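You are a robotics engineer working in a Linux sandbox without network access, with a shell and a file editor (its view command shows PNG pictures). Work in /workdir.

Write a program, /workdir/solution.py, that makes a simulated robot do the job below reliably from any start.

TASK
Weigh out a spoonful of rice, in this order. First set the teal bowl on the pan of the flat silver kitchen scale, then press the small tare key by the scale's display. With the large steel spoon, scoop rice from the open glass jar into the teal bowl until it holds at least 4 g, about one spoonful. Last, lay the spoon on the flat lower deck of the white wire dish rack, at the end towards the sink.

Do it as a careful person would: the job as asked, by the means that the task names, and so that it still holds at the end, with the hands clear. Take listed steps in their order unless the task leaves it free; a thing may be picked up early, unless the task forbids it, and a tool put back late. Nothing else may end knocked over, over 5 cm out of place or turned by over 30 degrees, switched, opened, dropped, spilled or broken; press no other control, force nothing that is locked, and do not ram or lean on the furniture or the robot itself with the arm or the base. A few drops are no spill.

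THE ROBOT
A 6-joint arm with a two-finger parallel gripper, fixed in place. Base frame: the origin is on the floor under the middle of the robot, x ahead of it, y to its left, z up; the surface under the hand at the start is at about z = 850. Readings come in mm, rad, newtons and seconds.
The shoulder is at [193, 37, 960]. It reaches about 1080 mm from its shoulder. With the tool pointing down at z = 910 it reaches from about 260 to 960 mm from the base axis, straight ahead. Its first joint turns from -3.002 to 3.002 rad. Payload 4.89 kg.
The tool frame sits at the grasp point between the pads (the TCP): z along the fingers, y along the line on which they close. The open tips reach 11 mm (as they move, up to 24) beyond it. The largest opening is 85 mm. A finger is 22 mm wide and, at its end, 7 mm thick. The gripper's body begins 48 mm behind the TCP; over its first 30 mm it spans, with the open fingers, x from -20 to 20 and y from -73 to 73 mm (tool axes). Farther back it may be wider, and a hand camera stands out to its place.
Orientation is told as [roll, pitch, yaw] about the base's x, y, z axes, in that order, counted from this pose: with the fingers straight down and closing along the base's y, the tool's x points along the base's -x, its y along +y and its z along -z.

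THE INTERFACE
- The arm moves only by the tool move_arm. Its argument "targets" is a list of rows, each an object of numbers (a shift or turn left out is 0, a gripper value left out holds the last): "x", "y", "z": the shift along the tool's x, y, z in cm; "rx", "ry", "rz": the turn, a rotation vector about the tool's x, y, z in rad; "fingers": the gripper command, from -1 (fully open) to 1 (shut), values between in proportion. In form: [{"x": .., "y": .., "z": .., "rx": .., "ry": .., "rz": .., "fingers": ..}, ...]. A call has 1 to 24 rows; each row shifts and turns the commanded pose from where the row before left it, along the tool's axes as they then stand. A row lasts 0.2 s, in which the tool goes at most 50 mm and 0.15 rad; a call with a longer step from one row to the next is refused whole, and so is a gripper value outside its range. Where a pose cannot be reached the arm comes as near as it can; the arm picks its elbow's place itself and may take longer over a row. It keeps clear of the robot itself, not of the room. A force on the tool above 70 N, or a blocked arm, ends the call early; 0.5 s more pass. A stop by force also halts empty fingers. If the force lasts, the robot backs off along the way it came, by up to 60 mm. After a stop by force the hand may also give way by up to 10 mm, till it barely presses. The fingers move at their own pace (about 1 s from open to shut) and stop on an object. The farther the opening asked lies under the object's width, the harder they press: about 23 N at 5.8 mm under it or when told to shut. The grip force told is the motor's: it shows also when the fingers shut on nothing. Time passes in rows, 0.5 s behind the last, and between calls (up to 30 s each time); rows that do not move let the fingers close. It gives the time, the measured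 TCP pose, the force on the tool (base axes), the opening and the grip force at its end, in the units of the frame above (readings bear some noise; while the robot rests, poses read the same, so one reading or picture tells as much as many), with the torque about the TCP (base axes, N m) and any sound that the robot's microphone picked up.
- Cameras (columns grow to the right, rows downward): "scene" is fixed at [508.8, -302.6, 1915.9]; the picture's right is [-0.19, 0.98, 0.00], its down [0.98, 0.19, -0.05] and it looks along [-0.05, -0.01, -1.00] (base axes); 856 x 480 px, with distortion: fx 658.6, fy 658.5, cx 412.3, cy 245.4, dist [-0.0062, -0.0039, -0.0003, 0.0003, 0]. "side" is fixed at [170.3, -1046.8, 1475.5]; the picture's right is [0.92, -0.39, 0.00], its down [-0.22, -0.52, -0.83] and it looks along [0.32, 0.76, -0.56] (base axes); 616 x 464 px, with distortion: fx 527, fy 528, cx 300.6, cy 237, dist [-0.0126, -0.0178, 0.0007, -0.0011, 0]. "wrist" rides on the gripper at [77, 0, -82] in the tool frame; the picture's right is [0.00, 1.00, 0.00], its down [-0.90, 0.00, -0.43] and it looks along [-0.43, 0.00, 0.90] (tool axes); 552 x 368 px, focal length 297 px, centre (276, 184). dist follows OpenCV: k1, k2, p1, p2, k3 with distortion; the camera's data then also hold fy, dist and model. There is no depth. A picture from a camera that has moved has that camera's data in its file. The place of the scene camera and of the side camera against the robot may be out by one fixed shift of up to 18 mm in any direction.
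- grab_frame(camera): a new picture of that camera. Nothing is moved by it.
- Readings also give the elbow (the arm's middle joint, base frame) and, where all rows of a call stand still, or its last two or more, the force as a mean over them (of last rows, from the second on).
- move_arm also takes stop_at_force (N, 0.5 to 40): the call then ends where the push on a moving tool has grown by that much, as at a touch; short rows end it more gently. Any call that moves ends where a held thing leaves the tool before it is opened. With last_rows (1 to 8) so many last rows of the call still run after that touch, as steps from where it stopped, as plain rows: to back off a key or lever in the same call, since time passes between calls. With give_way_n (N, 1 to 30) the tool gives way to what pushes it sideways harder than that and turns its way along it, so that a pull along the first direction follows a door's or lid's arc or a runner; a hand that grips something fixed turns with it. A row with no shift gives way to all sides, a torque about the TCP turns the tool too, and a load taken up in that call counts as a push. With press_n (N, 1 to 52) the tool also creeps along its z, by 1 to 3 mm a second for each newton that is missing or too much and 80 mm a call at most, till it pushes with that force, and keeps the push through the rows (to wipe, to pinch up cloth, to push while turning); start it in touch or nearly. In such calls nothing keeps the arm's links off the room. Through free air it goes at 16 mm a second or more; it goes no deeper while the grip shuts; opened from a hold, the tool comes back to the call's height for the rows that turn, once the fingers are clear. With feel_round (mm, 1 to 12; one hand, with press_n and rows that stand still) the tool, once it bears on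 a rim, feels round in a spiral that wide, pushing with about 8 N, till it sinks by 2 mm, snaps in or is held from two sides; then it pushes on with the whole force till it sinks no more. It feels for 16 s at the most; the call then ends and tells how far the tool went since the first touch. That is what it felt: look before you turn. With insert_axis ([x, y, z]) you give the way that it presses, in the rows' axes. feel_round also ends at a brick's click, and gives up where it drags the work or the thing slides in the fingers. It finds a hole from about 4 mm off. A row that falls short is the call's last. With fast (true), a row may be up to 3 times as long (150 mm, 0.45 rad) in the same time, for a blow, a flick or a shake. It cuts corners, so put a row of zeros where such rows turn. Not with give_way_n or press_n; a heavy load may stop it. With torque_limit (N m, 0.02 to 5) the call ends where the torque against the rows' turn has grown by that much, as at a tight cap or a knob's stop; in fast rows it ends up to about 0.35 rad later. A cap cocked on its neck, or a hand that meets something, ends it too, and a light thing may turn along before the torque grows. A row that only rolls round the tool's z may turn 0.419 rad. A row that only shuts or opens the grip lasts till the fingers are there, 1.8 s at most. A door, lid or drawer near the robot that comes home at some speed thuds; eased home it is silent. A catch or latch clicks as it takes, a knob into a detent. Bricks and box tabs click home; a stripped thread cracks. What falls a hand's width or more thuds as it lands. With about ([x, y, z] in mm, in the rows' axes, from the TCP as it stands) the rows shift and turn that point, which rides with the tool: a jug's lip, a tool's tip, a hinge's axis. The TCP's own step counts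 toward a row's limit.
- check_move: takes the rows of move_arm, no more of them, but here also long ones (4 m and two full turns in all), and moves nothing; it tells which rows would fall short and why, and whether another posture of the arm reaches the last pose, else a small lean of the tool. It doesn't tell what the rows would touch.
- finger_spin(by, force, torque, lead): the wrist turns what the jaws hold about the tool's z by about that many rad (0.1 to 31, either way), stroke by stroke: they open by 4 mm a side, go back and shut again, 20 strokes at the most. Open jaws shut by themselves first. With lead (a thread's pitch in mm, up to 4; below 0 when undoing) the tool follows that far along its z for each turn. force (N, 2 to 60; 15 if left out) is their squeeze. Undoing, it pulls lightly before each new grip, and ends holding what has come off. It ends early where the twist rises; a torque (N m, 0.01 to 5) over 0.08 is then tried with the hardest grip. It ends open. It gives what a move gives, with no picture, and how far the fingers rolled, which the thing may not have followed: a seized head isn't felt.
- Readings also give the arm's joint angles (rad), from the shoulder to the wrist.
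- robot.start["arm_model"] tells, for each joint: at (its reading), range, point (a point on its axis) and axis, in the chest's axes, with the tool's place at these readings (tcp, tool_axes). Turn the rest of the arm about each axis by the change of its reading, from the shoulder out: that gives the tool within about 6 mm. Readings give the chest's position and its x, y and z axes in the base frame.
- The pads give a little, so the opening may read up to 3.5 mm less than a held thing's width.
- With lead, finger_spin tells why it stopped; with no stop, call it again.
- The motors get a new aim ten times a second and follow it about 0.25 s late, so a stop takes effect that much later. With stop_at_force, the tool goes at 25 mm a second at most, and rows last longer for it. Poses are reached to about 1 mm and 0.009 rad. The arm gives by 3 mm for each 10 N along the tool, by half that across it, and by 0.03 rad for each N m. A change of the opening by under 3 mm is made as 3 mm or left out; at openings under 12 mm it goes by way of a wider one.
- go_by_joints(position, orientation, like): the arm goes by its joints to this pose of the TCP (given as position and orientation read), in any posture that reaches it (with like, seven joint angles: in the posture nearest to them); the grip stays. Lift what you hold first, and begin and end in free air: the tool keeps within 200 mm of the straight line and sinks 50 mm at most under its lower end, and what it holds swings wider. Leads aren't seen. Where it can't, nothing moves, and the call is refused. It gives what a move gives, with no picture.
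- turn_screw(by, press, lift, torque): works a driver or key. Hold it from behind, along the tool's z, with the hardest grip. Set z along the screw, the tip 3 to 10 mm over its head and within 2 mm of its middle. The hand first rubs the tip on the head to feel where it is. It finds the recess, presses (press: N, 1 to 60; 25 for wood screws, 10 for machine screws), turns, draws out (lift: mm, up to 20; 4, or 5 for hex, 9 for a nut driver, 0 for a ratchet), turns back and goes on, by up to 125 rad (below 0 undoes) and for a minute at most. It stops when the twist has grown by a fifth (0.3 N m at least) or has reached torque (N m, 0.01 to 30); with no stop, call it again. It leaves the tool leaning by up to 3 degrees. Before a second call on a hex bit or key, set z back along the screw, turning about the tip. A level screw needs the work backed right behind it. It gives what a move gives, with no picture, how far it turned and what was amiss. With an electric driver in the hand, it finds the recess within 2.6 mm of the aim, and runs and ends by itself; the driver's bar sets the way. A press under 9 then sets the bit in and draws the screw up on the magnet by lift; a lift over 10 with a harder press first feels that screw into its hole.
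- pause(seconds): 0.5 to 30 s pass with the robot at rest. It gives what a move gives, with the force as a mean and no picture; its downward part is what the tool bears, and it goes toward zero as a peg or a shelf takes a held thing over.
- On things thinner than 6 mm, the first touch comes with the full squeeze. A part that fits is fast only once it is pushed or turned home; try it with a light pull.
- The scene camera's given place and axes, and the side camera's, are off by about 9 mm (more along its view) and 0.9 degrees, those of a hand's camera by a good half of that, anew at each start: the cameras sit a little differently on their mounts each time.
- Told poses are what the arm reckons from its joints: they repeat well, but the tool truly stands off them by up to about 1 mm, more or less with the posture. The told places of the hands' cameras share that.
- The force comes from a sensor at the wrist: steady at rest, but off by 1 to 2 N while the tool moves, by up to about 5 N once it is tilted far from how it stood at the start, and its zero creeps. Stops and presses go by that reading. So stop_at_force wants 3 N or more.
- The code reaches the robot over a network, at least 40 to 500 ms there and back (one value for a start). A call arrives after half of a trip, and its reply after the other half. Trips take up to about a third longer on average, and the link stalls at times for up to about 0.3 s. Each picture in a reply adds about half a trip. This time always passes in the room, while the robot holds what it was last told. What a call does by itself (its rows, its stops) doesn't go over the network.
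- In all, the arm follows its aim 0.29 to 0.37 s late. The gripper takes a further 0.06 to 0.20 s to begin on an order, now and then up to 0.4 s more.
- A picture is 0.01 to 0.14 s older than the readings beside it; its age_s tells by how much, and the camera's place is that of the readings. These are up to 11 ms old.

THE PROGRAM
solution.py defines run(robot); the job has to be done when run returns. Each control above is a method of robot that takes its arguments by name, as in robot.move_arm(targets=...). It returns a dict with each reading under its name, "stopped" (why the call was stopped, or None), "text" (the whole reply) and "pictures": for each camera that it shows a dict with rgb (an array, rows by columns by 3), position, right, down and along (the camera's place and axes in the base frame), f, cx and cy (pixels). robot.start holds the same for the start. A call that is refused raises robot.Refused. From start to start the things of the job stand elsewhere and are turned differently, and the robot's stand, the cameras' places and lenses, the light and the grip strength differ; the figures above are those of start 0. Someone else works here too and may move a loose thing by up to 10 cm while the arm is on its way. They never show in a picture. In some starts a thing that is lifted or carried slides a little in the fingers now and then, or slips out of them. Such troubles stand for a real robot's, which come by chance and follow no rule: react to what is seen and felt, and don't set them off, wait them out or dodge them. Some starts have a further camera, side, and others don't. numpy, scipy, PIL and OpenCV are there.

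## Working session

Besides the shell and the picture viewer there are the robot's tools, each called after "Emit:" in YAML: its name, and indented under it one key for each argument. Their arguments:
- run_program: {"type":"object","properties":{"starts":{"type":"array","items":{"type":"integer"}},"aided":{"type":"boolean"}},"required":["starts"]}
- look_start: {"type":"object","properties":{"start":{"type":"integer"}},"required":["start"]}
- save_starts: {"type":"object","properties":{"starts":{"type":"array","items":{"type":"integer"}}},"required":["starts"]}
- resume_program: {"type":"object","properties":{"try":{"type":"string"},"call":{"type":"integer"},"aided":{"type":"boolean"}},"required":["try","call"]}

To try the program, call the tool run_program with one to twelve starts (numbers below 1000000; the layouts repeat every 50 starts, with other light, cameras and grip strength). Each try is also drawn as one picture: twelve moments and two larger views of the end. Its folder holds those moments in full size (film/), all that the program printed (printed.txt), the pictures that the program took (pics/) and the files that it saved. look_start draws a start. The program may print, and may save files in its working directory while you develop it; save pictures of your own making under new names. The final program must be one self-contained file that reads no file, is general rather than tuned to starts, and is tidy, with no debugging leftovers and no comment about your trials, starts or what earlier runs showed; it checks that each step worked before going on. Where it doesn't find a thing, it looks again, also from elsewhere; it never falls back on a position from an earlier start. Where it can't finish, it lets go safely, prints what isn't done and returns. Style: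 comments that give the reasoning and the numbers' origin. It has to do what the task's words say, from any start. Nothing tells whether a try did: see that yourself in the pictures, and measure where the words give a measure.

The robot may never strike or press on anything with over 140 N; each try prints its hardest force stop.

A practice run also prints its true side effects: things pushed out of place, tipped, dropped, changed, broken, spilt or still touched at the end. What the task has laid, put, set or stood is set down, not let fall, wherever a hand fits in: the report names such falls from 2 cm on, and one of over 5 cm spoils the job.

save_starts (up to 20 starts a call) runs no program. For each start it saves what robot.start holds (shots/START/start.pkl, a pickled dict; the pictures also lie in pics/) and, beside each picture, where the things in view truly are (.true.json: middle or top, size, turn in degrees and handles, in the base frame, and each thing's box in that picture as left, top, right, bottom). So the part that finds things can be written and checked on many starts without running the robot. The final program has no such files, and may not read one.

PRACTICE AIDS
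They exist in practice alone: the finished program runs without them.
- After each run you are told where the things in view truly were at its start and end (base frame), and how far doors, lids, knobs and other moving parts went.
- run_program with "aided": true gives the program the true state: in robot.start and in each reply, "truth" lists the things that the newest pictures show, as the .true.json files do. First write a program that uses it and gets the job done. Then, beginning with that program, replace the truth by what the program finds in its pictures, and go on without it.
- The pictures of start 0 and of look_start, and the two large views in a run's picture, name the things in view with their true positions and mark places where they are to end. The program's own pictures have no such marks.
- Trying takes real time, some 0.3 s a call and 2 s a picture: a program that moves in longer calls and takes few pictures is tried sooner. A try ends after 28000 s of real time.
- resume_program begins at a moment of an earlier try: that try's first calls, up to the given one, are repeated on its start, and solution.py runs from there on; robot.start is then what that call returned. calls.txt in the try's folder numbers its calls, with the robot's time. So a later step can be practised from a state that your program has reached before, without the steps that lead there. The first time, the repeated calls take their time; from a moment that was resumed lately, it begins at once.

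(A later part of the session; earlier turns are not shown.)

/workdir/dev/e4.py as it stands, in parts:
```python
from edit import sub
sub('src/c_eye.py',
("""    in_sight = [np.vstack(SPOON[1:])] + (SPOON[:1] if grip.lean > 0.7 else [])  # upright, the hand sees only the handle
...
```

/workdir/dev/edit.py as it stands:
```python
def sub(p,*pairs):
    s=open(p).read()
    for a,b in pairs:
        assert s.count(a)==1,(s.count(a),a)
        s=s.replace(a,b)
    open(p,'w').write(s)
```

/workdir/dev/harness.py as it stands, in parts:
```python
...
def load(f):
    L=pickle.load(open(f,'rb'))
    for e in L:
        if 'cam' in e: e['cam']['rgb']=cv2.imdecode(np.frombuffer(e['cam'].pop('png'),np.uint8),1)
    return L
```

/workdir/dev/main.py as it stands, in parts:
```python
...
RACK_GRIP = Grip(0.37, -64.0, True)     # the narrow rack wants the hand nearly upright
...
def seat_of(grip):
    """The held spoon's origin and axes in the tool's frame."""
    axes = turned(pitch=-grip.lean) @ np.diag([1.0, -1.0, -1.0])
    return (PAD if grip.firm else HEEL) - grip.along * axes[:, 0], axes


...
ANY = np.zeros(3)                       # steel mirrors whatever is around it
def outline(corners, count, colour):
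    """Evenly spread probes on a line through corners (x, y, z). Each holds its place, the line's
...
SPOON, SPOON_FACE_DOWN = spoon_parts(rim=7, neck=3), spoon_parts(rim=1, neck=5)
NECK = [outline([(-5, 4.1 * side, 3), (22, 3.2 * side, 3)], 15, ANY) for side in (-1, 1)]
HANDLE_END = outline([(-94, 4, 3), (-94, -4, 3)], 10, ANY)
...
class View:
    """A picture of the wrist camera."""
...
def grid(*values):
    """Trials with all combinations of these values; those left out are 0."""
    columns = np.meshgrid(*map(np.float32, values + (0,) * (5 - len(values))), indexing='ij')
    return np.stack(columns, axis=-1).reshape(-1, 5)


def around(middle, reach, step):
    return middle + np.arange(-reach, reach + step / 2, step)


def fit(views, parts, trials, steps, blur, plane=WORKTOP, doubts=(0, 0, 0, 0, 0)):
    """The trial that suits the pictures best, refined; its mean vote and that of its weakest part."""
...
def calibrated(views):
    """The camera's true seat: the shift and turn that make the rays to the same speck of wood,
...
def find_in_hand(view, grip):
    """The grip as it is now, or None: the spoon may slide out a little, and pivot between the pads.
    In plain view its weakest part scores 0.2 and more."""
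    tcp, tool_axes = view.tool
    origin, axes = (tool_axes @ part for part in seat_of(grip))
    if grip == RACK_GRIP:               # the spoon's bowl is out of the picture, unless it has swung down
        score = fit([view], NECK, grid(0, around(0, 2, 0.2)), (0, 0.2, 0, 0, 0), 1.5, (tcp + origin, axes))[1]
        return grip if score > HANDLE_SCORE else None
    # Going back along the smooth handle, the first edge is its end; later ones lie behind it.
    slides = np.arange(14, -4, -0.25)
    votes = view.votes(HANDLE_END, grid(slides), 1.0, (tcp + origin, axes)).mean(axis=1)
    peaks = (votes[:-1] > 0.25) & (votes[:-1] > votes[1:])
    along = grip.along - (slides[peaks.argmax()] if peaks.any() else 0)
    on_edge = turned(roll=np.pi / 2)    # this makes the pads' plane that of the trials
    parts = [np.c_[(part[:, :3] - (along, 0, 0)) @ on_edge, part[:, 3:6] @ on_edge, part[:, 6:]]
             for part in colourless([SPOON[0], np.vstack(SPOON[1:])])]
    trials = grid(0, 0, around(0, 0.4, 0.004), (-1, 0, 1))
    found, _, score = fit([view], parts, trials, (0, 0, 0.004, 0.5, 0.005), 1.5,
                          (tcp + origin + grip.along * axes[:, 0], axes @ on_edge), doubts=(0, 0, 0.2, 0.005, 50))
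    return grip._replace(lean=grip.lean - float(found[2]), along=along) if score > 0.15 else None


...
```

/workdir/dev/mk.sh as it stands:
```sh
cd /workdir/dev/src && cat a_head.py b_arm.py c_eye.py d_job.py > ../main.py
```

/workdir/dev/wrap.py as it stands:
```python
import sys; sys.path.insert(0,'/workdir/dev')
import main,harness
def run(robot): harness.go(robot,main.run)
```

View /workdir/dev/m1.png

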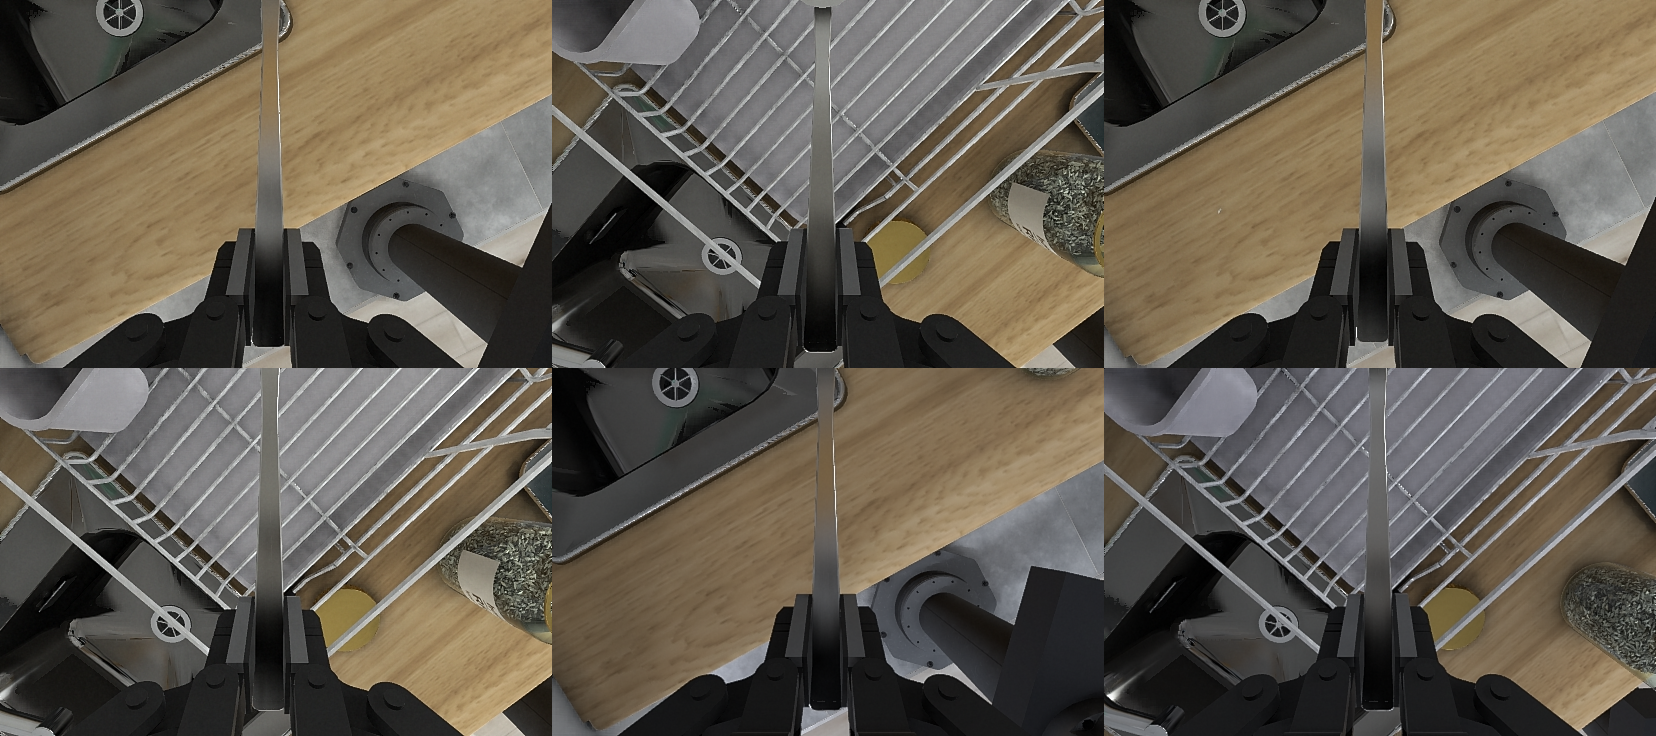

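```bash
cd /workdir/dev; python3 - <<'E'
from edit import sub
sub('src/c_eye.py',
("""    if grip == RACK_GRIP:               # the spoon's bowl is out of the picture, unless it has swung down
        score = fit([view], NECK, grid(0, around(0, 2, 0.2)), (0, 0.2, 0, 0, 0), 1.5, (tcp + origin, axes))[1]
""","""    if grip == RACK_GRIP:               # only the neck is in the picture; the deck pushes a small droop level
        trials = grid(0, around(0, 2, 0.2), 0, (0, -6, -12, -18))
        score = fit([view], NECK, trials, (0, 0.2, 0, 0, 0), 1.5, (tcp + origin, axes))[1]
"""))
E
sh mk.sh; cat > t2.py <<'E'
import sys,glob,harness,numpy as np
from main import *
for f in sorted(glob.glob('../runs/056_*/log.pkl')):
    L=harness.load(f); op=85
    m=calibrated([View(e['cam'],85,np.zeros(6)) for e in L if 'cam' in e and e['tag'].startswith('survey/look_at')][:6]); out=[]
    for e in L:
        op=e.get('opening',op)
        if 'cam' in e and 'seated' in e['tag'] and 'rack' in e['tag']:
            view=View(e['cam'],op,m); tcp,ta=view.tool; origin,axes=(ta@p for p in seat_of(RACK_GRIP))
            r=[fit([view],NECK,grid(0,around(y,2,0.2),0,(0,-6,-12,-18)),(0,0.2,0,0,0),1.5,(tcp+origin,axes)) for y in (0,-18,18,-26,26,-34,34)]
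            out.append('%.2f (z%d, tilt %d) bg %.2f'%(r[0][1],r[0][0][3],e['truth']['spoon']['tilt'],max(x[1] for x in r[1:])))
    print(f[17:20],*out,sep=' | ')
E
python3 t2.py
```

```text
105 | 0.49 (z-18, tilt 2) bg 0.00 | 0.37 (z-18, tilt 11) bg 0.09
107 | 0.46 (z-18, tilt 0) bg 0.01 | 0.35 (z-18, tilt 8) bg 0.09
108 | 0.42 (z-18, tilt 7) bg -0.00 | 0.41 (z-18, tilt 15) bg 0.11
110 | 0.55 (z-18, tilt 0) bg -0.01 | 0.46 (z-12, tilt 11) bg 0.07
112 | 0.55 (z-18, tilt 0) bg 0.00 | 0.43 (z-18, tilt 13) bg 0.07
114 | 0.48 (z-18, tilt 5) bg -0.01 | 0.25 (z-18, tilt 20) bg 0.10 | 0.53 (z-18, tilt 0) bg -0.00 | 0.51 (z-18, tilt 8) bg 0.08
119 | 0.52 (z-18, tilt 1) bg -0.00 | 0.51 (z-18, tilt 9) bg 0.08
121 | 0.50 (z-18, tilt 2) bg 0.01 | 0.38 (z-18, tilt 14) bg 0.09
126 | 0.55 (z-18, tilt 0) bg -0.00 | 0.57 (z-18, tilt 9) bg 0.07
130 | 0.52 (z-12, tilt 1) bg 0.00 | 0.51 (z-18, tilt 8) bg 0.07
133 | 0.50 (z-18, tilt 1) bg 0.00 | 0.58 (z-18, tilt 9) bg 0.07
134 | 0.54 (z0, tilt 0) bg 0.02 | 0.61 (z-18, tilt 9) bg 0.07
```

```bash
cd /workdir/dev; cat > t3.py <<'E'
import sys,glob,harness,numpy as np
from main import *
V=[]
for f in sorted(glob.glob('../runs/056_*/log.pkl')):
    L=harness.load(f); op=85
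    m=calibrated([View(e['cam'],85,np.zeros(6)) for e in L if 'cam' in e and e['tag'].startswith('survey/look_at')][:6]); out=[]
    for e in L:
        op=e.get('opening',op)
        if 'cam' in e and 'seated' in e['tag'] and 'rack' in e['tag']:
            V.append((View(e['cam'],op,m),e['truth']['spoon']['tilt']-(8 if e['tag'].startswith('rack_spoon/seated') else 0)))
def sc(view,N,zs,y=0):
    tcp,ta=view.tool; origin,axes=(ta@p for p in seat_of(RACK_GRIP))
    return fit([view],N,grid(0,around(y,2,0.2),0,zs),(0,0.2,0,0,0),1.5,(tcp+origin,axes))
neck=lambda a,b:[outline([(-5,a*s,3),(22,b*s,3)],15,ANY) for s in (-1,1)]
best=max((np.mean([sc(v,neck(a,b),0)[1] for v,t in V if t<2]),a,b) for a in (3.2,3.5,3.8,4.1) for b in (2.5,2.8,3.1))
print(best)
N=neck(*best[1:])
print([(t,round(float(r[1]),2),int(r[0][3])) for v,t in V for r in [sc(v,N,(0,-10,-20))]])
print(max(sc(v,N,(0,-10,-20),y)[1] for v,t in V for y in (-18,18,-26,26)))
E
python3 t3.py
```

```text
(np.float64(0.5330241461594899), 3.2, 2.5)
[(2, 0.57, -20), (3, 0.48, -10), (0, 0.47, -10), (0, 0.41, -10), (7, 0.52, -20), (7, 0.52, -20), (0, 0.53, -20), (3, 0.61, -10), (0, 0.49, 0), (5, 0.56, -10), (5, 0.59, -20), (12, 0.33, -20), (0, 0.54, -10), (0, 0.59, -10), (1, 0.5, 0), (1, 0.61, -10), (2, 0.49, -20), (6, 0.52, -20), (0, 0.57, 0), (1, 0.65, -10), (1, 0.56, -10), (0, 0.55, -10), (1, 0.58, -10), (1, 0.6, -10), (0, 0.57, -10), (1, 0.64, -10)]
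0.10532398223876953
```

```bash
cd /workdir/dev; sed -i '/^best=/,$d' t3.py; cat >> t3.py <<'E'
for ab in ((3.2,2.2),(3.0,2.3),(2.9,2.1),(3.2,2.0)):
    print(ab,[round(float(sc(v,neck(*ab),0)[1]),2) for v,t in V])
E
python3 t3.py
```

```text
(3.2, 2.2) [0.47, 0.46, 0.47, 0.41, 0.37, 0.4, 0.52, 0.6, 0.48, 0.54, 0.51, 0.3, 0.51, 0.61, 0.5, 0.6, 0.45, 0.44, 0.55, 0.64, 0.56, 0.55, 0.55, 0.6, 0.52, 0.65]
(3.0, 2.3) [0.48, 0.47, 0.49, 0.41, 0.36, 0.43, 0.51, 0.61, 0.47, 0.55, 0.49, 0.31, 0.52, 0.61, 0.48, 0.6, 0.44, 0.45, 0.57, 0.65, 0.58, 0.56, 0.57, 0.6, 0.56, 0.65]
(2.9, 2.1) [0.54, 0.5, 0.5, 0.42, 0.39, 0.48, 0.55, 0.62, 0.48, 0.56, 0.51, 0.28, 0.55, 0.61, 0.5, 0.61, 0.51, 0.49, 0.6, 0.66, 0.6, 0.56, 0.6, 0.59, 0.59, 0.64]
(3.2, 2.0) [0.48, 0.49, 0.47, 0.43, 0.37, 0.43, 0.52, 0.6, 0.48, 0.55, 0.48, 0.28, 0.53, 0.61, 0.49, 0.6, 0.46, 0.47, 0.56, 0.65, 0.57, 0.56, 0.57, 0.61, 0.54, 0.64]
```

```bash
cd /workdir/dev; python3 - <<'E'
from edit import sub
sub('src/c_eye.py',
("""        trials = grid(0, around(0, 2, 0.2), 0, (0, -6, -12, -18))
        score = fit([view], NECK, trials, (0, 0.2, 0, 0, 0), 1.5, (tcp + origin, axes))[1]
""","""        score = fit([view], NECK, grid(0, around(0, 2, 0.2)), (0, 0.2, 0, 0, 0), 1.5, (tcp + origin, axes))[1]
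"""),
("# only the neck is in the picture; the deck pushes a small droop level","# the spoon's bowl is out of the picture, unless it has swung far down"),
("(-5, 4.1 * side, 3), (22, 3.2 * side, 3)","(-5, 2.9 * side, 3), (22, 2.2 * side, 3)"))
E
sh mk.sh; diff main_056.py main.py; awk 'length>120' main.py; python3 -m pyflakes main.py 2>&1 | head; cp wrap.py ../solution.py
```

```text
326c326
< NECK = [outline([(-5, 4.1 * side, 3), (22, 3.2 * side, 3)], 15, ANY) for side in (-1, 1)]
---
> NECK = [outline([(-5, 2.9 * side, 3), (22, 2.2 * side, 3)], 15, ANY) for side in (-1, 1)]
565c565
<     if grip == RACK_GRIP:               # the spoon's bowl is out of the picture, unless it has swung down
---
>     if grip == RACK_GRIP:               # the spoon's bowl is out of the picture, unless it has swung far down
python3.13: No module named pyflakes
```

Emit:
run_program:
  starts: [150,153,166,168,172,173,177,179,181,185,187,189]
  aided: true

```text
start 150: the program ran to its end; ended at 411 s after 197 calls; force stops 0; side effects: none; picture: runs/057_start150/film.png
truly, at the start (base frame, mm): bowl middle [608.0, -102.0, 880.0], turned -50.0 degrees; kitchen scale pan top [318.0, -572.0, 868.0], turned -129.0 degrees; kitchen scale tare button middle [202.0, -549.0, 869.0], slid to -0.0 (shut 0.0, open 2.0); spoon middle [417.0, -266.0, 853.0], turned 67.0 degrees; rice jar middle [459.0, -430.0, 924.0], turned 37.0 degrees; dish rack top [703.0, -566.0, 901.0], turned -129.0 degrees; kitchen scale middle [304.0, -561.0, 859.0], turned -129.0 degrees; hob power key middle [215.0, -679.0, 856.0], slid to -0.0 (shut 0.0, open 2.0)
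truly, at the end (base frame, mm): bowl middle [319.0, -572.0, 898.0], turned -49.0 degrees; kitchen scale pan top [318.0, -572.0, 868.0], turned -129.0 degrees; kitchen scale tare button middle [202.0, -549.0, 869.0], slid to -0.0 (shut 0.0, open 2.0); spoon middle [681.0, -570.0, 905.0], turned -85.0 degrees; rice jar middle [459.0, -430.0, 924.0], turned 37.0 degrees; dish rack top [703.0, -566.0, 901.0], turned -129.0 degrees; cutlery cup middle [800.0, -629.0, 948.0], turned -129.0 degrees; dish rack middle [663.0, -662.0, 988.0], turned -129.0 degrees; lid middle [584.0, -390.0, 858.0], turned 141.0 degrees; drip tray middle [663.0, -662.0, 869.0], turned -129.0 degrees; tap spout middle [978.0, -293.0, 902.0], turned to 0.0 degrees (shut -28.0, open 28.0); kitchen scale middle [304.0, -561.0, 859.0], turned -129.0 degrees; washing-up liquid middle [1075.0, -392.0, 963.0], turned -129.0 degrees; kitchen tap middle [1035.0, -287.0, 943.0], turned to -0.0 degrees (shut 0.0, open 28.0)
truly, parts that move: kitchen scale tare button slides from 0 (shut) to 2 (open) mm: -0 at the start, -0 to 2 on the way, -0 at the end; hob power key slides from 0 (shut) to 2 (open) mm: -0 at the start, -0 to -0 on the way, -0 at the end; back ring key slides from 0 (shut) to 2 (open) mm: -0 at the start, -0 to -0 on the way, -0 at the end; front ring key slides from 0 (shut) to 2 (open) mm: -0 at the start, -0 to -0 on the way, -0 at the end; hob minus key slides from 0 (shut) to 2 (open) mm: -0 at the start, -0 to -0 on the way, -0 at the end; tap spout turns from -28 (shut) to 28 (open) degrees: 0 at the start, 0 to 0 on the way, 0 at the end; cutlery drawer slides from 0 (shut) to 350 (open) mm: 0 at the start, 0 to 0 on the way, 0 at the end; right sink cupboard door turns from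 0 (shut) to 100 (open) degrees: 0 at the start, 0 to 0 on the way, 0 at the end
The scale shows 0 g.
The scale shows 2 g.
The scale shows 2 g.
The scale shows 4 g.
The scale shows 5 g.
Done.
calls 198 pics 54 t 411.1 real 1869

start 153: the program ran to its end; ended at 324 s after 157 calls; force stops 0; side effects: none; picture: runs/057_start153/film.png
truly, at the start (base frame, mm): bowl middle [730.0, -63.0, 880.0], turned 76.0 degrees; kitchen scale pan top [340.0, -555.0, 868.0], turned -131.0 degrees; kitchen scale tare button middle [226.0, -528.0, 869.0], slid to -0.0 (shut 0.0, open 2.0); spoon middle [487.0, -260.0, 853.0], turned 39.0 degrees; rice jar middle [508.0, -422.0, 924.0], turned 46.0 degrees; dish rack top [726.0, -564.0, 901.0], turned -131.0 degrees
truly, at the end (base frame, mm): bowl middle [342.0, -554.0, 898.0], turned 76.0 degrees; kitchen scale pan top [340.0, -555.0, 868.0], turned -131.0 degrees; kitchen scale tare button middle [226.0, -528.0, 869.0], slid to -0.0 (shut 0.0, open 2.0); spoon middle [702.0, -567.0, 905.0], turned -87.0 degrees; rice jar middle [508.0, -422.0, 924.0], turned 46.0 degrees; dish rack top [726.0, -564.0, 901.0], turned -131.0 degrees; cutlery cup middle [820.0, -632.0, 948.0], turned -131.0 degrees; dish rack middle [682.0, -659.0, 988.0], turned -131.0 degrees; lid middle [614.0, -384.0, 858.0], turned 139.0 degrees; drip tray middle [682.0, -659.0, 869.0], turned -131.0 degrees; tap spout middle [1011.0, -303.0, 902.0], turned to 0.0 degrees (shut -28.0, open 28.0); kitchen scale middle [327.0, -544.0, 859.0], turned -131.0 degrees; washing-up liquid middle [1104.0, -405.0, 963.0], turned -131.0 degrees; kitchen tap middle [1069.0, -300.0, 943.0], turned to -0.0 degrees (shut 0.0, open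 28.0)
truly, parts that move: kitchen scale tare button slides from 0 (shut) to 2 (open) mm: -0 at the start, -0 to 1.3 on the way, -0 at the end; hob power key slides from 0 (shut) to 2 (open) mm: -0 at the start, -0 to -0 on the way, -0 at the end; back ring key slides from 0 (shut) to 2 (open) mm: -0 at the start, -0 to -0 on the way, -0 at the end; front ring key slides from 0 (shut) to 2 (open) mm: -0 at the start, -0 to -0 on the way, -0 at the end; hob minus key slides from 0 (shut) to 2 (open) mm: -0 at the start, -0 to -0 on the way, -0 at the end; tap spout turns from -28 (shut) to 28 (open) degrees: 0 at the start, 0 to 0 on the way, 0 at the end; kitchen tap turns from 0 (shut) to 28 (open) degrees: -0 at the start, -0 to -0 on the way, -0 at the end; left sink cupboard door turns from 0 (shut) to 88 (open) degrees: 0 at the start, 0 to 0 on the way, 0 at the end
The scale shows 2 g.
The scale shows 3 g.
The scale shows 4 g.
The scale shows 5 g.
Done.
calls 158 pics 43 t 324.4 real 1463

start 166: the program ran to its end; ended at 352 s after 172 calls; force stops 0; side effects: none; picture: runs/057_start166/film.png
truly, at the start (base frame, mm): bowl middle [607.0, -102.0, 880.0], turned -72.0 degrees; kitchen scale pan top [219.0, -545.0, 868.0], turned -135.0 degrees; kitchen scale tare button middle [106.0, -511.0, 869.0], slid to -0.0 (shut 0.0, open 2.0); spoon middle [386.0, -251.0, 853.0], turned 173.0 degrees; rice jar middle [329.0, -415.0, 924.0], turned -30.0 degrees; dish rack top [603.0, -575.0, 901.0], turned -135.0 degrees
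truly, at the end (base frame, mm): bowl middle [220.0, -542.0, 898.0], turned -71.0 degrees; kitchen scale pan top [219.0, -545.0, 868.0], turned -135.0 degrees; kitchen scale tare button middle [106.0, -511.0, 869.0], slid to -0.0 (shut 0.0, open 2.0); spoon middle [582.0, -576.0, 905.0], turned -90.0 degrees; rice jar middle [329.0, -415.0, 924.0], turned -30.0 degrees; dish rack top [603.0, -575.0, 901.0], turned -135.0 degrees; cutlery cup middle [693.0, -647.0, 948.0], turned -135.0 degrees; dish rack middle [554.0, -667.0, 988.0], turned -135.0 degrees; lid middle [502.0, -389.0, 858.0], turned 135.0 degrees; drip tray middle [554.0, -667.0, 869.0], turned -135.0 degrees; tap spout middle [902.0, -330.0, 902.0], turned to 0.0 degrees (shut -28.0, open 28.0); kitchen scale middle [206.0, -532.0, 859.0], turned -135.0 degrees; washing-up liquid middle [990.0, -437.0, 963.0], turned -135.0 degrees; kitchen tap middle [960.0, -330.0, 943.0], turned to -0.0 degrees (shut 0.0, open 28.0)
truly, parts that move: kitchen scale tare button slides from 0 (shut) to 2 (open) mm: -0 at the start, -0 to 1.2 on the way, -0 at the end; hob power key slides from 0 (shut) to 2 (open) mm: -0 at the start, -0 to -0 on the way, -0 at the end; back ring key slides from 0 (shut) to 2 (open) mm: -0 at the start, -0 to -0 on the way, -0 at the end; front ring key slides from 0 (shut) to 2 (open) mm: -0 at the start, -0 to -0 on the way, -0 at the end; hob minus key slides from 0 (shut) to 2 (open) mm: -0 at the start, -0 to -0 on the way, -0 at the end; tap spout turns from -28 (shut) to 28 (open) degrees: 0 at the start, 0 to 0 on the way, 0 at the end; kitchen tap turns from 0 (shut) to 28 (open) degrees: -0 at the start, -0 to -0 on the way, -0 at the end; hob plus key slides from 0 (shut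) to 2 (open) mm: -0 at the start, -0 to -0 on the way, -0 at the end
The scale shows 0 g.
The scale shows 0 g.
The scale shows 2 g.
The scale shows 4 g.
The scale shows 6 g.
Done.
calls 173 pics 47 t 352.0 real 1728

start 168: the program ran to its end; ended at 379 s after 168 calls; force stops 0; side effects: none; picture: runs/057_start168/film.png
truly, at the start (base frame, mm): bowl middle [696.0, -73.0, 880.0], turned 103.0 degrees; kitchen scale pan top [307.0, -575.0, 868.0], turned -132.0 degrees; kitchen scale tare button middle [193.0, -546.0, 869.0], slid to -0.0 (shut 0.0, open 2.0); spoon middle [436.0, -268.0, 853.0], turned -160.0 degrees; rice jar middle [394.0, -445.0, 924.0], turned 57.0 degrees; dish rack top [692.0, -589.0, 901.0], turned -132.0 degrees; kitchen scale middle [294.0, -563.0, 859.0], turned -132.0 degrees; hob power key middle [199.0, -677.0, 856.0], slid to -0.0 (shut 0.0, open 2.0); back ring key middle [162.0, -717.0, 856.0], slid to -0.0 (shut 0.0, open 2.0); front ring key middle [125.0, -758.0, 856.0], slid to -0.0 (shut 0.0, open 2.0); hob minus key middle [88.0, -799.0, 856.0], slid to -0.0 (shut 0.0, open 2.0)
truly, at the end (base frame, mm): bowl middle [307.0, -575.0, 898.0], turned 103.0 degrees; kitchen scale pan top [307.0, -575.0, 868.0], turned -132.0 degrees; kitchen scale tare button middle [193.0, -546.0, 869.0], slid to -0.0 (shut 0.0, open 2.0); spoon middle [670.0, -591.0, 905.0], turned -88.0 degrees; rice jar middle [394.0, -445.0, 924.0], turned 57.0 degrees; dish rack top [692.0, -589.0, 901.0], turned -132.0 degrees; cutlery cup middle [786.0, -657.0, 948.0], turned -132.0 degrees; dish rack middle [648.0, -683.0, 988.0], turned -132.0 degrees; lid middle [584.0, -407.0, 858.0], turned 138.0 degrees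; drip tray middle [648.0, -683.0, 869.0], turned -132.0 degrees; tap spout middle [981.0, -331.0, 902.0], turned to 0.0 degrees (shut -28.0, open 28.0); kitchen scale middle [294.0, -563.0, 859.0], turned -132.0 degrees; washing-up liquid middle [1073.0, -435.0, 963.0], turned -132.0 degrees; kitchen tap middle [1039.0, -329.0, 943.0], turned to -0.0 degrees (shut 0.0, open 28.0)
truly, parts that move: kitchen scale tare button slides from 0 (shut) to 2 (open) mm: -0 at the start, -0 to 2 on the way, -0 at the end; hob power key slides from 0 (shut) to 2 (open) mm: -0 at the start, -0 to -0 on the way, -0 at the end; back ring key slides from 0 (shut) to 2 (open) mm: -0 at the start, -0 to -0 on the way, -0 at the end; front ring key slides from 0 (shut) to 2 (open) mm: -0 at the start, -0 to -0 on the way, -0 at the end; hob minus key slides from 0 (shut) to 2 (open) mm: -0 at the start, -0 to -0 on the way, -0 at the end; tap spout turns from -28 (shut) to 28 (open) degrees: 0 at the start, 0 to 0 on the way, 0 at the end; kitchen tap turns from 0 (shut) to 28 (open) degrees: -0 at the start, -0 to -0 on the way, -0 at the end; hob plus key slides from 0 (shut) to 2 (open) mm: -0 at the start, -0 to -0 on the way, -0 at the end
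NOTE 2 survey/move out of reach, approached as far as the arm can  would meet the robot's body; short by 6.0 mm and 0.105 rad)
The scale shows 0 g.
The scale shows 0 g.
The scale shows 3 g.
The scale shows 4 g.
The scale shows 5 g.
Done.
calls 169 pics 45 t 378.8 real 1711

start 172: the program ran to its end; ended at 545 s after 259 calls; force stops 0; side effects: none; picture: runs/057_start172/film.png
truly, at the start (base frame, mm): bowl middle [612.0, -139.0, 880.0], turned -133.0 degrees; kitchen scale pan top [231.0, -551.0, 868.0], turned -141.0 degrees; kitchen scale tare button middle [123.0, -505.0, 869.0], slid to -0.0 (shut 0.0, open 2.0); spoon middle [442.0, -230.0, 853.0], turned -161.0 degrees; rice jar middle [311.0, -383.0, 924.0], turned -172.0 degrees; dish rack top [609.0, -625.0, 901.0], turned -141.0 degrees; lid middle [530.0, -428.0, 858.0], turned 129.0 degrees
truly, at the end (base frame, mm): bowl middle [230.0, -550.0, 898.0], turned -131.0 degrees; kitchen scale pan top [231.0, -551.0, 868.0], turned -141.0 degrees; kitchen scale tare button middle [123.0, -505.0, 869.0], slid to -0.0 (shut 0.0, open 2.0); spoon middle [585.0, -620.0, 905.0], turned -96.0 degrees; rice jar middle [311.0, -383.0, 924.0], turned -172.0 degrees; dish rack top [609.0, -625.0, 901.0], turned -141.0 degrees; cutlery cup middle [691.0, -707.0, 948.0], turned -141.0 degrees; dish rack middle [550.0, -711.0, 988.0], turned -141.0 degrees; lid middle [530.0, -428.0, 858.0], turned 129.0 degrees; drip tray middle [550.0, -711.0, 869.0], turned -141.0 degrees; tap spout middle [935.0, -415.0, 902.0], turned to 0.0 degrees (shut -28.0, open 28.0); kitchen scale middle [220.0, -537.0, 859.0], turned -141.0 degrees; washing-up liquid middle [1009.0, -531.0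, 963.0], turned -141.0 degrees; kitchen tap middle [992.0, -421.0, 943.0], turned to -0.0 degrees (shut 0.0, open 28.0)
truly, parts that move: kitchen scale tare button slides from 0 (shut) to 2 (open) mm: -0 at the start, -0 to 2 on the way, -0 at the end; hob power key slides from 0 (shut) to 2 (open) mm: -0 at the start, -0 to -0 on the way, -0 at the end; back ring key slides from 0 (shut) to 2 (open) mm: -0 at the start, -0 to -0 on the way, -0 at the end; front ring key slides from 0 (shut) to 2 (open) mm: -0 at the start, -0 to -0 on the way, -0 at the end; hob minus key slides from 0 (shut) to 2 (open) mm: -0 at the start, -0 to -0 on the way, -0 at the end; tap spout turns from -28 (shut) to 28 (open) degrees: 0 at the start, 0 to 0 on the way, 0 at the end; hob plus key slides from 0 (shut) to 2 (open) mm: -0 at the start, -0 to -0 on the way, -0 at the end; cutlery drawer slides from 0 (shut) to 350 (open) mm: 0 at the start, 0 to 0 on the way, 0 at the end
The scale shows 0 g.
The scale shows 2 g.
The scale shows 2 g.
The scale shows 3 g.
The scale shows 4 g.
The scale shows 4 g.
The scale shows 5 g.
Done.
calls 260 pics 67 t 545.4 real 2437

start 173: the program ran to its end; ended at 635 s after 291 calls; force stops 0; side effects: none; picture: runs/057_start173/film.png
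truly, at the start (base frame, mm): bowl middle [639.0, -106.0, 880.0], turned 135.0 degrees; kitchen scale pan top [232.0, -602.0, 868.0], turned -136.0 degrees; kitchen scale tare button middle [119.0, -566.0, 869.0], slid to -0.0 (shut 0.0, open 2.0); spoon middle [432.0, -301.0, 853.0], turned 123.0 degrees; rice jar middle [366.0, -492.0, 924.0], turned 54.0 degrees; dish rack top [615.0, -638.0, 901.0], turned -136.0 degrees; kitchen scale middle [219.0, -589.0, 859.0], turned -136.0 degrees; hob power key middle [118.0, -697.0, 856.0], slid to -0.0 (shut 0.0, open 2.0); back ring key middle [78.0, -735.0, 856.0], slid to -0.0 (shut 0.0, open 2.0); front ring key middle [39.0, -774.0, 856.0], slid to -0.0 (shut 0.0, open 2.0)
truly, at the end (base frame, mm): bowl middle [232.0, -600.0, 898.0], turned 135.0 degrees; kitchen scale pan top [232.0, -602.0, 868.0], turned -136.0 degrees; kitchen scale tare button middle [119.0, -566.0, 869.0], slid to -0.0 (shut 0.0, open 2.0); spoon middle [592.0, -638.0, 905.0], turned -92.0 degrees; rice jar middle [366.0, -492.0, 924.0], turned 54.0 degrees; dish rack top [615.0, -638.0, 901.0], turned -136.0 degrees; cutlery cup middle [704.0, -712.0, 948.0], turned -136.0 degrees; dish rack middle [565.0, -730.0, 988.0], turned -136.0 degrees; lid middle [517.0, -450.0, 858.0], turned 134.0 degrees; drip tray middle [565.0, -730.0, 869.0], turned -136.0 degrees; tap spout middle [919.0, -398.0, 902.0], turned to 0.0 degrees (shut -28.0, open 28.0); kitchen scale middle [219.0, -589.0, 859.0], turned -136.0 degrees; washing-up liquid middle [1005.0, -507.0, 963.0], turned -136.0 degrees; kitchen tap middle [977.0, -399.0, 943.0], turned to -0.0 degrees (shut 0.0, open 28.0)
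truly, parts that move: kitchen scale tare button slides from 0 (shut) to 2 (open) mm: -0 at the start, -0 to 2 on the way, -0 at the end; hob power key slides from 0 (shut) to 2 (open) mm: -0 at the start, -0 to -0 on the way, -0 at the end; back ring key slides from 0 (shut) to 2 (open) mm: -0 at the start, -0 to -0 on the way, -0 at the end; front ring key slides from 0 (shut) to 2 (open) mm: -0 at the start, -0 to -0 on the way, -0 at the end; hob minus key slides from 0 (shut) to 2 (open) mm: -0 at the start, -0 to -0 on the way, -0 at the end; tap spout turns from -28 (shut) to 28 (open) degrees: 0 at the start, 0 to 0 on the way, 0 at the end; left sink cupboard door turns from 0 (shut) to 88 (open) degrees: 0 at the start, 0 to 0 on the way, 0 at the end; hob plus key slides from 0 (shut) to 2 (open) mm: -0 at the start, -0 to -0 on the way, -0 at the end
The scale shows 0 g.
The scale shows 0 g.
The scale shows 2 g.
STOP 139 fill_bowl/hold_spoon/lay_on_edge/slide_spoon/move stopped in row 7: the held thing left the tool; the commanded pose is now the measured one
The spoon slipped out with the hand 29 mm high.
The scale shows 2 g.
The scale shows 2 g.
The scale shows 3 g.
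The scale shows 4 g.
The scale shows 5 g.
Done.
calls 292 pics 78 t 635.1 real 2703

start 177: the program ran to its end; ended at 373 s after 171 calls; force stops 0; side effects: none; picture: runs/057_start177/film.png
truly, at the start (base frame, mm): bowl middle [629.0, -170.0, 880.0], turned -91.0 degrees; kitchen scale pan top [218.0, -598.0, 868.0], turned -139.0 degrees; kitchen scale tare button middle [108.0, -556.0, 869.0], slid to -0.0 (shut 0.0, open 2.0); spoon middle [431.0, -307.0, 853.0], turned -142.0 degrees; rice jar middle [352.0, -477.0, 924.0], turned -153.0 degrees; dish rack top [599.0, -657.0, 901.0], turned -139.0 degrees
truly, at the end (base frame, mm): bowl middle [219.0, -600.0, 898.0], turned -93.0 degrees; kitchen scale pan top [218.0, -598.0, 868.0], turned -139.0 degrees; kitchen scale tare button middle [108.0, -556.0, 869.0], slid to -0.0 (shut 0.0, open 2.0); spoon middle [578.0, -658.0, 905.0], turned -94.0 degrees; rice jar middle [352.0, -477.0, 924.0], turned -153.0 degrees; dish rack top [599.0, -657.0, 901.0], turned -139.0 degrees; cutlery cup middle [684.0, -735.0, 948.0], turned -139.0 degrees; dish rack middle [544.0, -745.0, 988.0], turned -139.0 degrees; lid middle [512.0, -463.0, 858.0], turned 131.0 degrees; drip tray middle [544.0, -745.0, 869.0], turned -139.0 degrees; tap spout middle [916.0, -434.0, 902.0], turned to 0.0 degrees (shut -28.0, open 28.0); kitchen scale middle [206.0, -584.0, 859.0], turned -139.0 degrees; washing-up liquid middle [995.0, -548.0, 963.0], turned -139.0 degrees; kitchen tap middle [974.0, -439.0, 943.0], turned to -0.0 degrees (shut 0.0, open 28.0)
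truly, parts that move: kitchen scale tare button slides from 0 (shut) to 2 (open) mm: -0 at the start, -0 to 1.3 on the way, -0 at the end; hob power key slides from 0 (shut) to 2 (open) mm: -0 at the start, -0 to -0 on the way, -0 at the end; back ring key slides from 0 (shut) to 2 (open) mm: -0 at the start, -0 to -0 on the way, -0 at the end; front ring key slides from 0 (shut) to 2 (open) mm: -0 at the start, -0 to -0 on the way, -0 at the end; hob minus key slides from 0 (shut) to 2 (open) mm: -0 at the start, -0 to -0 on the way, -0 at the end; tap spout turns from -28 (shut) to 28 (open) degrees: 0 at the start, 0 to 0 on the way, 0 at the end; left sink cupboard door turns from 0 (shut) to 88 (open) degrees: 0 at the start, 0 to 0 on the way, 0 at the end; hob plus key slides from 0 (shut) to 2 (open) mm: -0 at the start, -0 to -0 on the way, -0 at the end
The scale shows 0 g.
The scale shows 2 g.
The scale shows 3 g.
The scale shows 4 g.
The scale shows 5 g.
Done.
calls 172 pics 47 t 373.1 real 1666

start 179: the program ran to its end; ended at 359 s after 157 calls; force stops 0; side effects: none; picture: runs/057_start179/film.png
truly, at the start (base frame, mm): bowl middle [580.0, -172.0, 880.0], turned -96.0 degrees; kitchen scale pan top [188.0, -545.0, 868.0], turned -140.0 degrees; kitchen scale tare button middle [78.0, -502.0, 869.0], slid to -0.0 (shut 0.0, open 2.0); spoon middle [414.0, -271.0, 853.0], turned 164.0 degrees; rice jar middle [351.0, -483.0, 924.0], turned -44.0 degrees; dish rack top [568.0, -608.0, 901.0], turned -140.0 degrees; kitchen scale middle [176.0, -531.0, 859.0], turned -140.0 degrees; hob power key middle [67.0, -632.0, 856.0], slid to -0.0 (shut 0.0, open 2.0); back ring key middle [25.0, -668.0, 856.0], slid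 to -0.0 (shut 0.0, open 2.0)
truly, at the end (base frame, mm): bowl middle [188.0, -545.0, 898.0], turned -98.0 degrees; kitchen scale pan top [188.0, -545.0, 868.0], turned -140.0 degrees; kitchen scale tare button middle [78.0, -502.0, 869.0], slid to -0.0 (shut 0.0, open 2.0); spoon middle [545.0, -608.0, 905.0], turned -95.0 degrees; rice jar middle [351.0, -483.0, 924.0], turned -44.0 degrees; dish rack top [568.0, -608.0, 901.0], turned -140.0 degrees; cutlery cup middle [652.0, -688.0, 948.0], turned -140.0 degrees; dish rack middle [511.0, -696.0, 988.0], turned -140.0 degrees; lid middle [483.0, -414.0, 858.0], turned 130.0 degrees; drip tray middle [511.0, -696.0, 869.0], turned -140.0 degrees; tap spout middle [887.0, -390.0, 902.0], turned to 0.0 degrees (shut -28.0, open 28.0); kitchen scale middle [176.0, -531.0, 859.0], turned -140.0 degrees; washing-up liquid middle [965.0, -504.0, 963.0], turned -140.0 degrees; kitchen tap middle [945.0, -395.0, 943.0], turned to -0.0 degrees (shut 0.0, open 28.0)
truly, parts that move: kitchen scale tare button slides from 0 (shut) to 2 (open) mm: -0 at the start, -0 to 1.5 on the way, -0 at the end; hob power key slides from 0 (shut) to 2 (open) mm: -0 at the start, -0 to -0 on the way, -0 at the end; back ring key slides from 0 (shut) to 2 (open) mm: -0 at the start, -0 to -0 on the way, -0 at the end; front ring key slides from 0 (shut) to 2 (open) mm: -0 at the start, -0 to -0 on the way, -0 at the end; hob minus key slides from 0 (shut) to 2 (open) mm: -0 at the start, -0 to -0 on the way, -0 at the end; tap spout turns from -28 (shut) to 28 (open) degrees: 0 at the start, 0 to 0 on the way, 0 at the end; left sink cupboard door turns from 0 (shut) to 88 (open) degrees: 0 at the start, 0 to 0 on the way, 0 at the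 end; hob plus key slides from 0 (shut) to 2 (open) mm: -0 at the start, -0 to -0 on the way, -0 at the end
The scale shows 2 g.
The scale shows 3 g.
The scale shows 4 g.
The scale shows 5 g.
Done.
calls 158 pics 43 t 358.4 real 1546

start 181: the program ran to its end; ended at 304 s after 146 calls; force stops 0; side effects: none; picture: runs/057_start181/film.png
truly, at the start (base frame, mm): bowl middle [595.0, -127.0, 880.0], turned -165.0 degrees; kitchen scale pan top [273.0, -565.0, 868.0], turned -133.0 degrees; kitchen scale tare button middle [159.0, -534.0, 869.0], slid to -0.0 (shut 0.0, open 2.0); spoon middle [442.0, -255.0, 853.0], turned -177.0 degrees; rice jar middle [351.0, -422.0, 924.0], turned 68.0 degrees; dish rack top [658.0, -583.0, 901.0], turned -133.0 degrees
truly, at the end (base frame, mm): bowl middle [274.0, -564.0, 898.0], turned -166.0 degrees; kitchen scale pan top [273.0, -565.0, 868.0], turned -133.0 degrees; kitchen scale tare button middle [159.0, -534.0, 869.0], slid to -0.0 (shut 0.0, open 2.0); spoon middle [636.0, -586.0, 905.0], turned -89.0 degrees; rice jar middle [351.0, -422.0, 924.0], turned 68.0 degrees; dish rack top [658.0, -583.0, 901.0], turned -133.0 degrees; cutlery cup middle [750.0, -652.0, 948.0], turned -133.0 degrees; dish rack middle [612.0, -676.0, 988.0], turned -133.0 degrees; lid middle [551.0, -399.0, 858.0], turned 137.0 degrees; drip tray middle [612.0, -676.0, 869.0], turned -133.0 degrees; tap spout middle [949.0, -328.0, 902.0], turned to 0.0 degrees (shut -28.0, open 28.0); kitchen scale middle [260.0, -552.0, 859.0], turned -133.0 degrees; washing-up liquid middle [1040.0, -432.0, 963.0], turned -133.0 degrees; kitchen tap middle [1007.0, -326.0, 943.0], turned to -0.0 degrees (shut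 0.0, open 28.0)
truly, parts that move: kitchen scale tare button slides from 0 (shut) to 2 (open) mm: -0 at the start, -0 to 2 on the way, -0 at the end; hob power key slides from 0 (shut) to 2 (open) mm: -0 at the start, -0 to -0 on the way, -0 at the end; back ring key slides from 0 (shut) to 2 (open) mm: -0 at the start, -0 to -0 on the way, -0 at the end; front ring key slides from 0 (shut) to 2 (open) mm: -0 at the start, -0 to -0 on the way, -0 at the end; hob minus key slides from 0 (shut) to 2 (open) mm: -0 at the start, -0 to -0 on the way, -0 at the end; tap spout turns from -28 (shut) to 28 (open) degrees: 0 at the start, 0 to 0 on the way, 0 at the end; left sink cupboard door turns from 0 (shut) to 88 (open) degrees: 0 at the start, 0 to 0 on the way, 0 at the end; hob plus key slides from 0 (shut) to 2 (open) mm: -0 at the start, -0 to -0 on the way, -0 at the end
The scale shows 0 g.
The scale shows 3 g.
The scale shows 5 g.
Done.
calls 147 pics 41 t 303.4 real 1305

start 185: the program ran to its end; ended at 430 s after 220 calls; force stops 0; side effects: none; picture: runs/057_start185/film.png
truly, at the start (base frame, mm): bowl middle [668.0, -180.0, 880.0], turned -1.0 degrees; kitchen scale pan top [223.0, -600.0, 868.0], turned -141.0 degrees; kitchen scale tare button middle [115.0, -554.0, 869.0], slid to -0.0 (shut 0.0, open 2.0); spoon middle [442.0, -298.0, 853.0], turned -141.0 degrees; rice jar middle [422.0, -425.0, 924.0], turned -152.0 degrees; dish rack top [602.0, -674.0, 901.0], turned -141.0 degrees; lid middle [522.0, -477.0, 858.0], turned 129.0 degrees; kitchen scale middle [212.0, -586.0, 859.0], turned -141.0 degrees
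truly, at the end (base frame, mm): bowl middle [224.0, -600.0, 898.0], turned 0.0 degrees; kitchen scale pan top [223.0, -600.0, 868.0], turned -141.0 degrees; kitchen scale tare button middle [115.0, -554.0, 869.0], slid to -0.0 (shut 0.0, open 2.0); spoon middle [577.0, -672.0, 905.0], turned -97.0 degrees; rice jar middle [422.0, -425.0, 924.0], turned -152.0 degrees; dish rack top [602.0, -674.0, 901.0], turned -141.0 degrees; cutlery cup middle [683.0, -756.0, 948.0], turned -141.0 degrees; dish rack middle [543.0, -760.0, 988.0], turned -141.0 degrees; lid middle [522.0, -477.0, 858.0], turned 129.0 degrees; drip tray middle [543.0, -760.0, 869.0], turned -141.0 degrees; tap spout middle [927.0, -465.0, 902.0], turned to 0.0 degrees (shut -28.0, open 28.0); kitchen scale middle [212.0, -586.0, 859.0], turned -141.0 degrees; washing-up liquid middle [1002.0, -581.0, 963.0], turned -141.0 degrees; kitchen tap middle [985.0, -471.0, 943.0], turned to -0.0 degrees (shut 0.0, open 28.0)
truly, parts that move: kitchen scale tare button slides from 0 (shut) to 2 (open) mm: -0 at the start, -0 to 2 on the way, -0 at the end; hob power key slides from 0 (shut) to 2 (open) mm: -0 at the start, -0 to -0 on the way, -0 at the end; back ring key slides from 0 (shut) to 2 (open) mm: -0 at the start, -0 to -0 on the way, -0 at the end; front ring key slides from 0 (shut) to 2 (open) mm: -0 at the start, -0 to -0 on the way, -0 at the end; hob minus key slides from 0 (shut) to 2 (open) mm: -0 at the start, -0 to -0 on the way, -0 at the end; tap spout turns from -28 (shut) to 28 (open) degrees: 0 at the start, 0 to 0 on the way, 0 at the end; kitchen tap turns from 0 (shut) to 28 (open) degrees: -0 at the start, -0 to -0 on the way, -0 at the end; left sink cupboard door turns from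 0 (shut) to 88 (open) degrees: 0 at the start, 0 to 0 on the way, 0 at the end
STOP 58 fill_bowl/hold_spoon/lay_on_edge/slide_spoon/move stopped in row 5: the held thing left the tool; the commanded pose is now the measured one
The spoon slipped out with the hand 30 mm high.
STOP 70 fill_bowl/hold_spoon/lay_on_edge/slide_spoon/move stopped in row 7: the held thing left the tool; the commanded pose is now the measured one
The spoon slipped out with the hand 30 mm high.
STOP 71 fill_bowl/hold_spoon/lay_on_edge/slide_spoon/release_spoon/rise/move stopped in row 2: the held thing left the tool; the commanded pose is now the measured one
STOP 82 fill_bowl/hold_spoon/lay_on_edge/slide_spoon/move stopped in row 12: the held thing left the tool; the commanded pose is now the measured one
The spoon slipped out with the hand 29 mm high.
The scale shows 0 g.
The scale shows 3 g.
The scale shows 4 g.
The scale shows 4 g.
The scale shows 5 g.
Done.
calls 221 pics 61 t 430.4 real 1879

start 187: the program ran to its end; ended at 675 s after 274 calls; force stops 0; side effects: none; picture: runs/057_start187/film.png
truly, at the start (base frame, mm): bowl middle [648.0, -9.0, 880.0], turned 152.0 degrees; kitchen scale pan top [293.0, -505.0, 868.0], turned -129.0 degrees; kitchen scale tare button middle [178.0, -482.0, 869.0], slid to -0.0 (shut 0.0, open 2.0); spoon middle [425.0, -148.0, 853.0], turned -145.0 degrees; rice jar middle [432.0, -388.0, 924.0], turned -12.0 degrees; dish rack top [679.0, -500.0, 901.0], turned -129.0 degrees; lid middle [561.0, -324.0, 858.0], turned 141.0 degrees
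truly, at the end (base frame, mm): bowl middle [293.0, -504.0, 898.0], turned 151.0 degrees; kitchen scale pan top [293.0, -505.0, 868.0], turned -129.0 degrees; kitchen scale tare button middle [178.0, -482.0, 869.0], slid to -0.0 (shut 0.0, open 2.0); spoon middle [658.0, -502.0, 905.0], turned -85.0 degrees; rice jar middle [432.0, -388.0, 924.0], turned -12.0 degrees; dish rack top [679.0, -500.0, 901.0], turned -129.0 degrees; cutlery cup middle [775.0, -564.0, 948.0], turned -129.0 degrees; dish rack middle [639.0, -597.0, 988.0], turned -129.0 degrees; lid middle [561.0, -324.0, 858.0], turned 141.0 degrees; drip tray middle [639.0, -597.0, 869.0], turned -129.0 degrees; tap spout middle [955.0, -229.0, 902.0], turned to 0.0 degrees (shut -28.0, open 28.0); kitchen scale middle [279.0, -494.0, 859.0], turned -129.0 degrees; washing-up liquid middle [1052.0, -328.0, 963.0], turned -129.0 degrees; kitchen tap middle [1012.0, -223.0, 943.0], turned to -0.0 degrees (shut 0.0, open 28.0)
truly, parts that move: kitchen scale tare button slides from 0 (shut) to 2 (open) mm: -0 at the start, -0 to 2 on the way, -0 at the end; hob power key slides from 0 (shut) to 2 (open) mm: -0 at the start, -0 to -0 on the way, -0 at the end; back ring key slides from 0 (shut) to 2 (open) mm: -0 at the start, -0 to -0 on the way, -0 at the end; front ring key slides from 0 (shut) to 2 (open) mm: -0 at the start, -0 to -0 on the way, -0 at the end; hob minus key slides from 0 (shut) to 2 (open) mm: -0 at the start, -0 to -0 on the way, -0 at the end; tap spout turns from -28 (shut) to 28 (open) degrees: 0 at the start, 0 to 0 on the way, 0 at the end; kitchen tap turns from 0 (shut) to 28 (open) degrees: -0 at the start, -0 to -0 on the way, -0 at the end; left sink cupboard door turns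 from 0 (shut) to 88 (open) degrees: 0 at the start, 0 to 0 on the way, 0 at the end
The scale shows 0 g.
The scale shows 0 g.
The scale shows 0 g.
The scale shows 2 g.
The scale shows 2 g.
The scale shows 3 g.
The scale shows 3 g.
The scale shows 4 g.
The scale shows 5 g.
Done.
calls 275 pics 73 t 675.0 real 2728

start 189: the program ran to its end; ended at 378 s after 181 calls; force stops 0; side effects: none; picture: runs/057_start189/film.png
truly, at the start (base frame, mm): bowl middle [665.0, -180.0, 880.0], turned -163.0 degrees; kitchen scale pan top [256.0, -542.0, 868.0], turned -138.0 degrees; kitchen scale tare button middle [146.0, -501.0, 869.0], slid to -0.0 (shut 0.0, open 2.0); spoon middle [446.0, -281.0, 853.0], turned 120.0 degrees; rice jar middle [412.0, -435.0, 924.0], turned -178.0 degrees; dish rack top [638.0, -597.0, 901.0], turned -138.0 degrees; lid middle [549.0, -404.0, 858.0], turned 132.0 degrees; kitchen scale middle [244.0, -529.0, 859.0], turned -138.0 degrees
truly, at the end (base frame, mm): bowl middle [256.0, -543.0, 898.0], turned -163.0 degrees; kitchen scale pan top [256.0, -542.0, 868.0], turned -138.0 degrees; kitchen scale tare button middle [146.0, -501.0, 869.0], slid to -0.0 (shut 0.0, open 2.0); spoon middle [617.0, -596.0, 905.0], turned -94.0 degrees; rice jar middle [412.0, -435.0, 924.0], turned -178.0 degrees; dish rack top [638.0, -597.0, 901.0], turned -138.0 degrees; cutlery cup middle [723.0, -675.0, 948.0], turned -138.0 degrees; dish rack middle [583.0, -686.0, 988.0], turned -138.0 degrees; lid middle [549.0, -404.0, 858.0], turned 132.0 degrees; drip tray middle [583.0, -686.0, 869.0], turned -138.0 degrees; tap spout middle [952.0, -372.0, 902.0], turned to 0.0 degrees (shut -28.0, open 28.0);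 washing-up liquid middle [1033.0, -484.0, 963.0], turned -138.0 degrees; kitchen scale middle [244.0, -529.0, 859.0], turned -138.0 degrees
truly, parts that move: kitchen scale tare button slides from 0 (shut) to 2 (open) mm: -0 at the start, -0 to 1.5 on the way, -0 at the end; hob power key slides from 0 (shut) to 2 (open) mm: -0 at the start, -0 to -0 on the way, -0 at the end; back ring key slides from 0 (shut) to 2 (open) mm: -0 at the start, -0 to -0 on the way, -0 at the end; front ring key slides from 0 (shut) to 2 (open) mm: -0 at the start, -0 to -0 on the way, -0 at the end; hob minus key slides from 0 (shut) to 2 (open) mm: -0 at the start, -0 to -0 on the way, -0 at the end; tap spout turns from -28 (shut) to 28 (open) degrees: 0 at the start, 0 to 0 on the way, 0 at the end; kitchen tap turns from 0 (shut) to 28 (open) degrees: -0 at the start, -0 to -0 on the way, -0 at the end; hob plus key slides from 0 (shut) to 2 (open) mm: -0 at the start, -0 to -0 on the way, -0 at the end
The scale shows 0 g.
The scale shows 2 g.
The scale shows 3 g.
The scale shows 3 g.
The scale shows 4 g.
The scale shows 5 g.
Done.
calls 182 pics 48 t 377.9 real 1828
```

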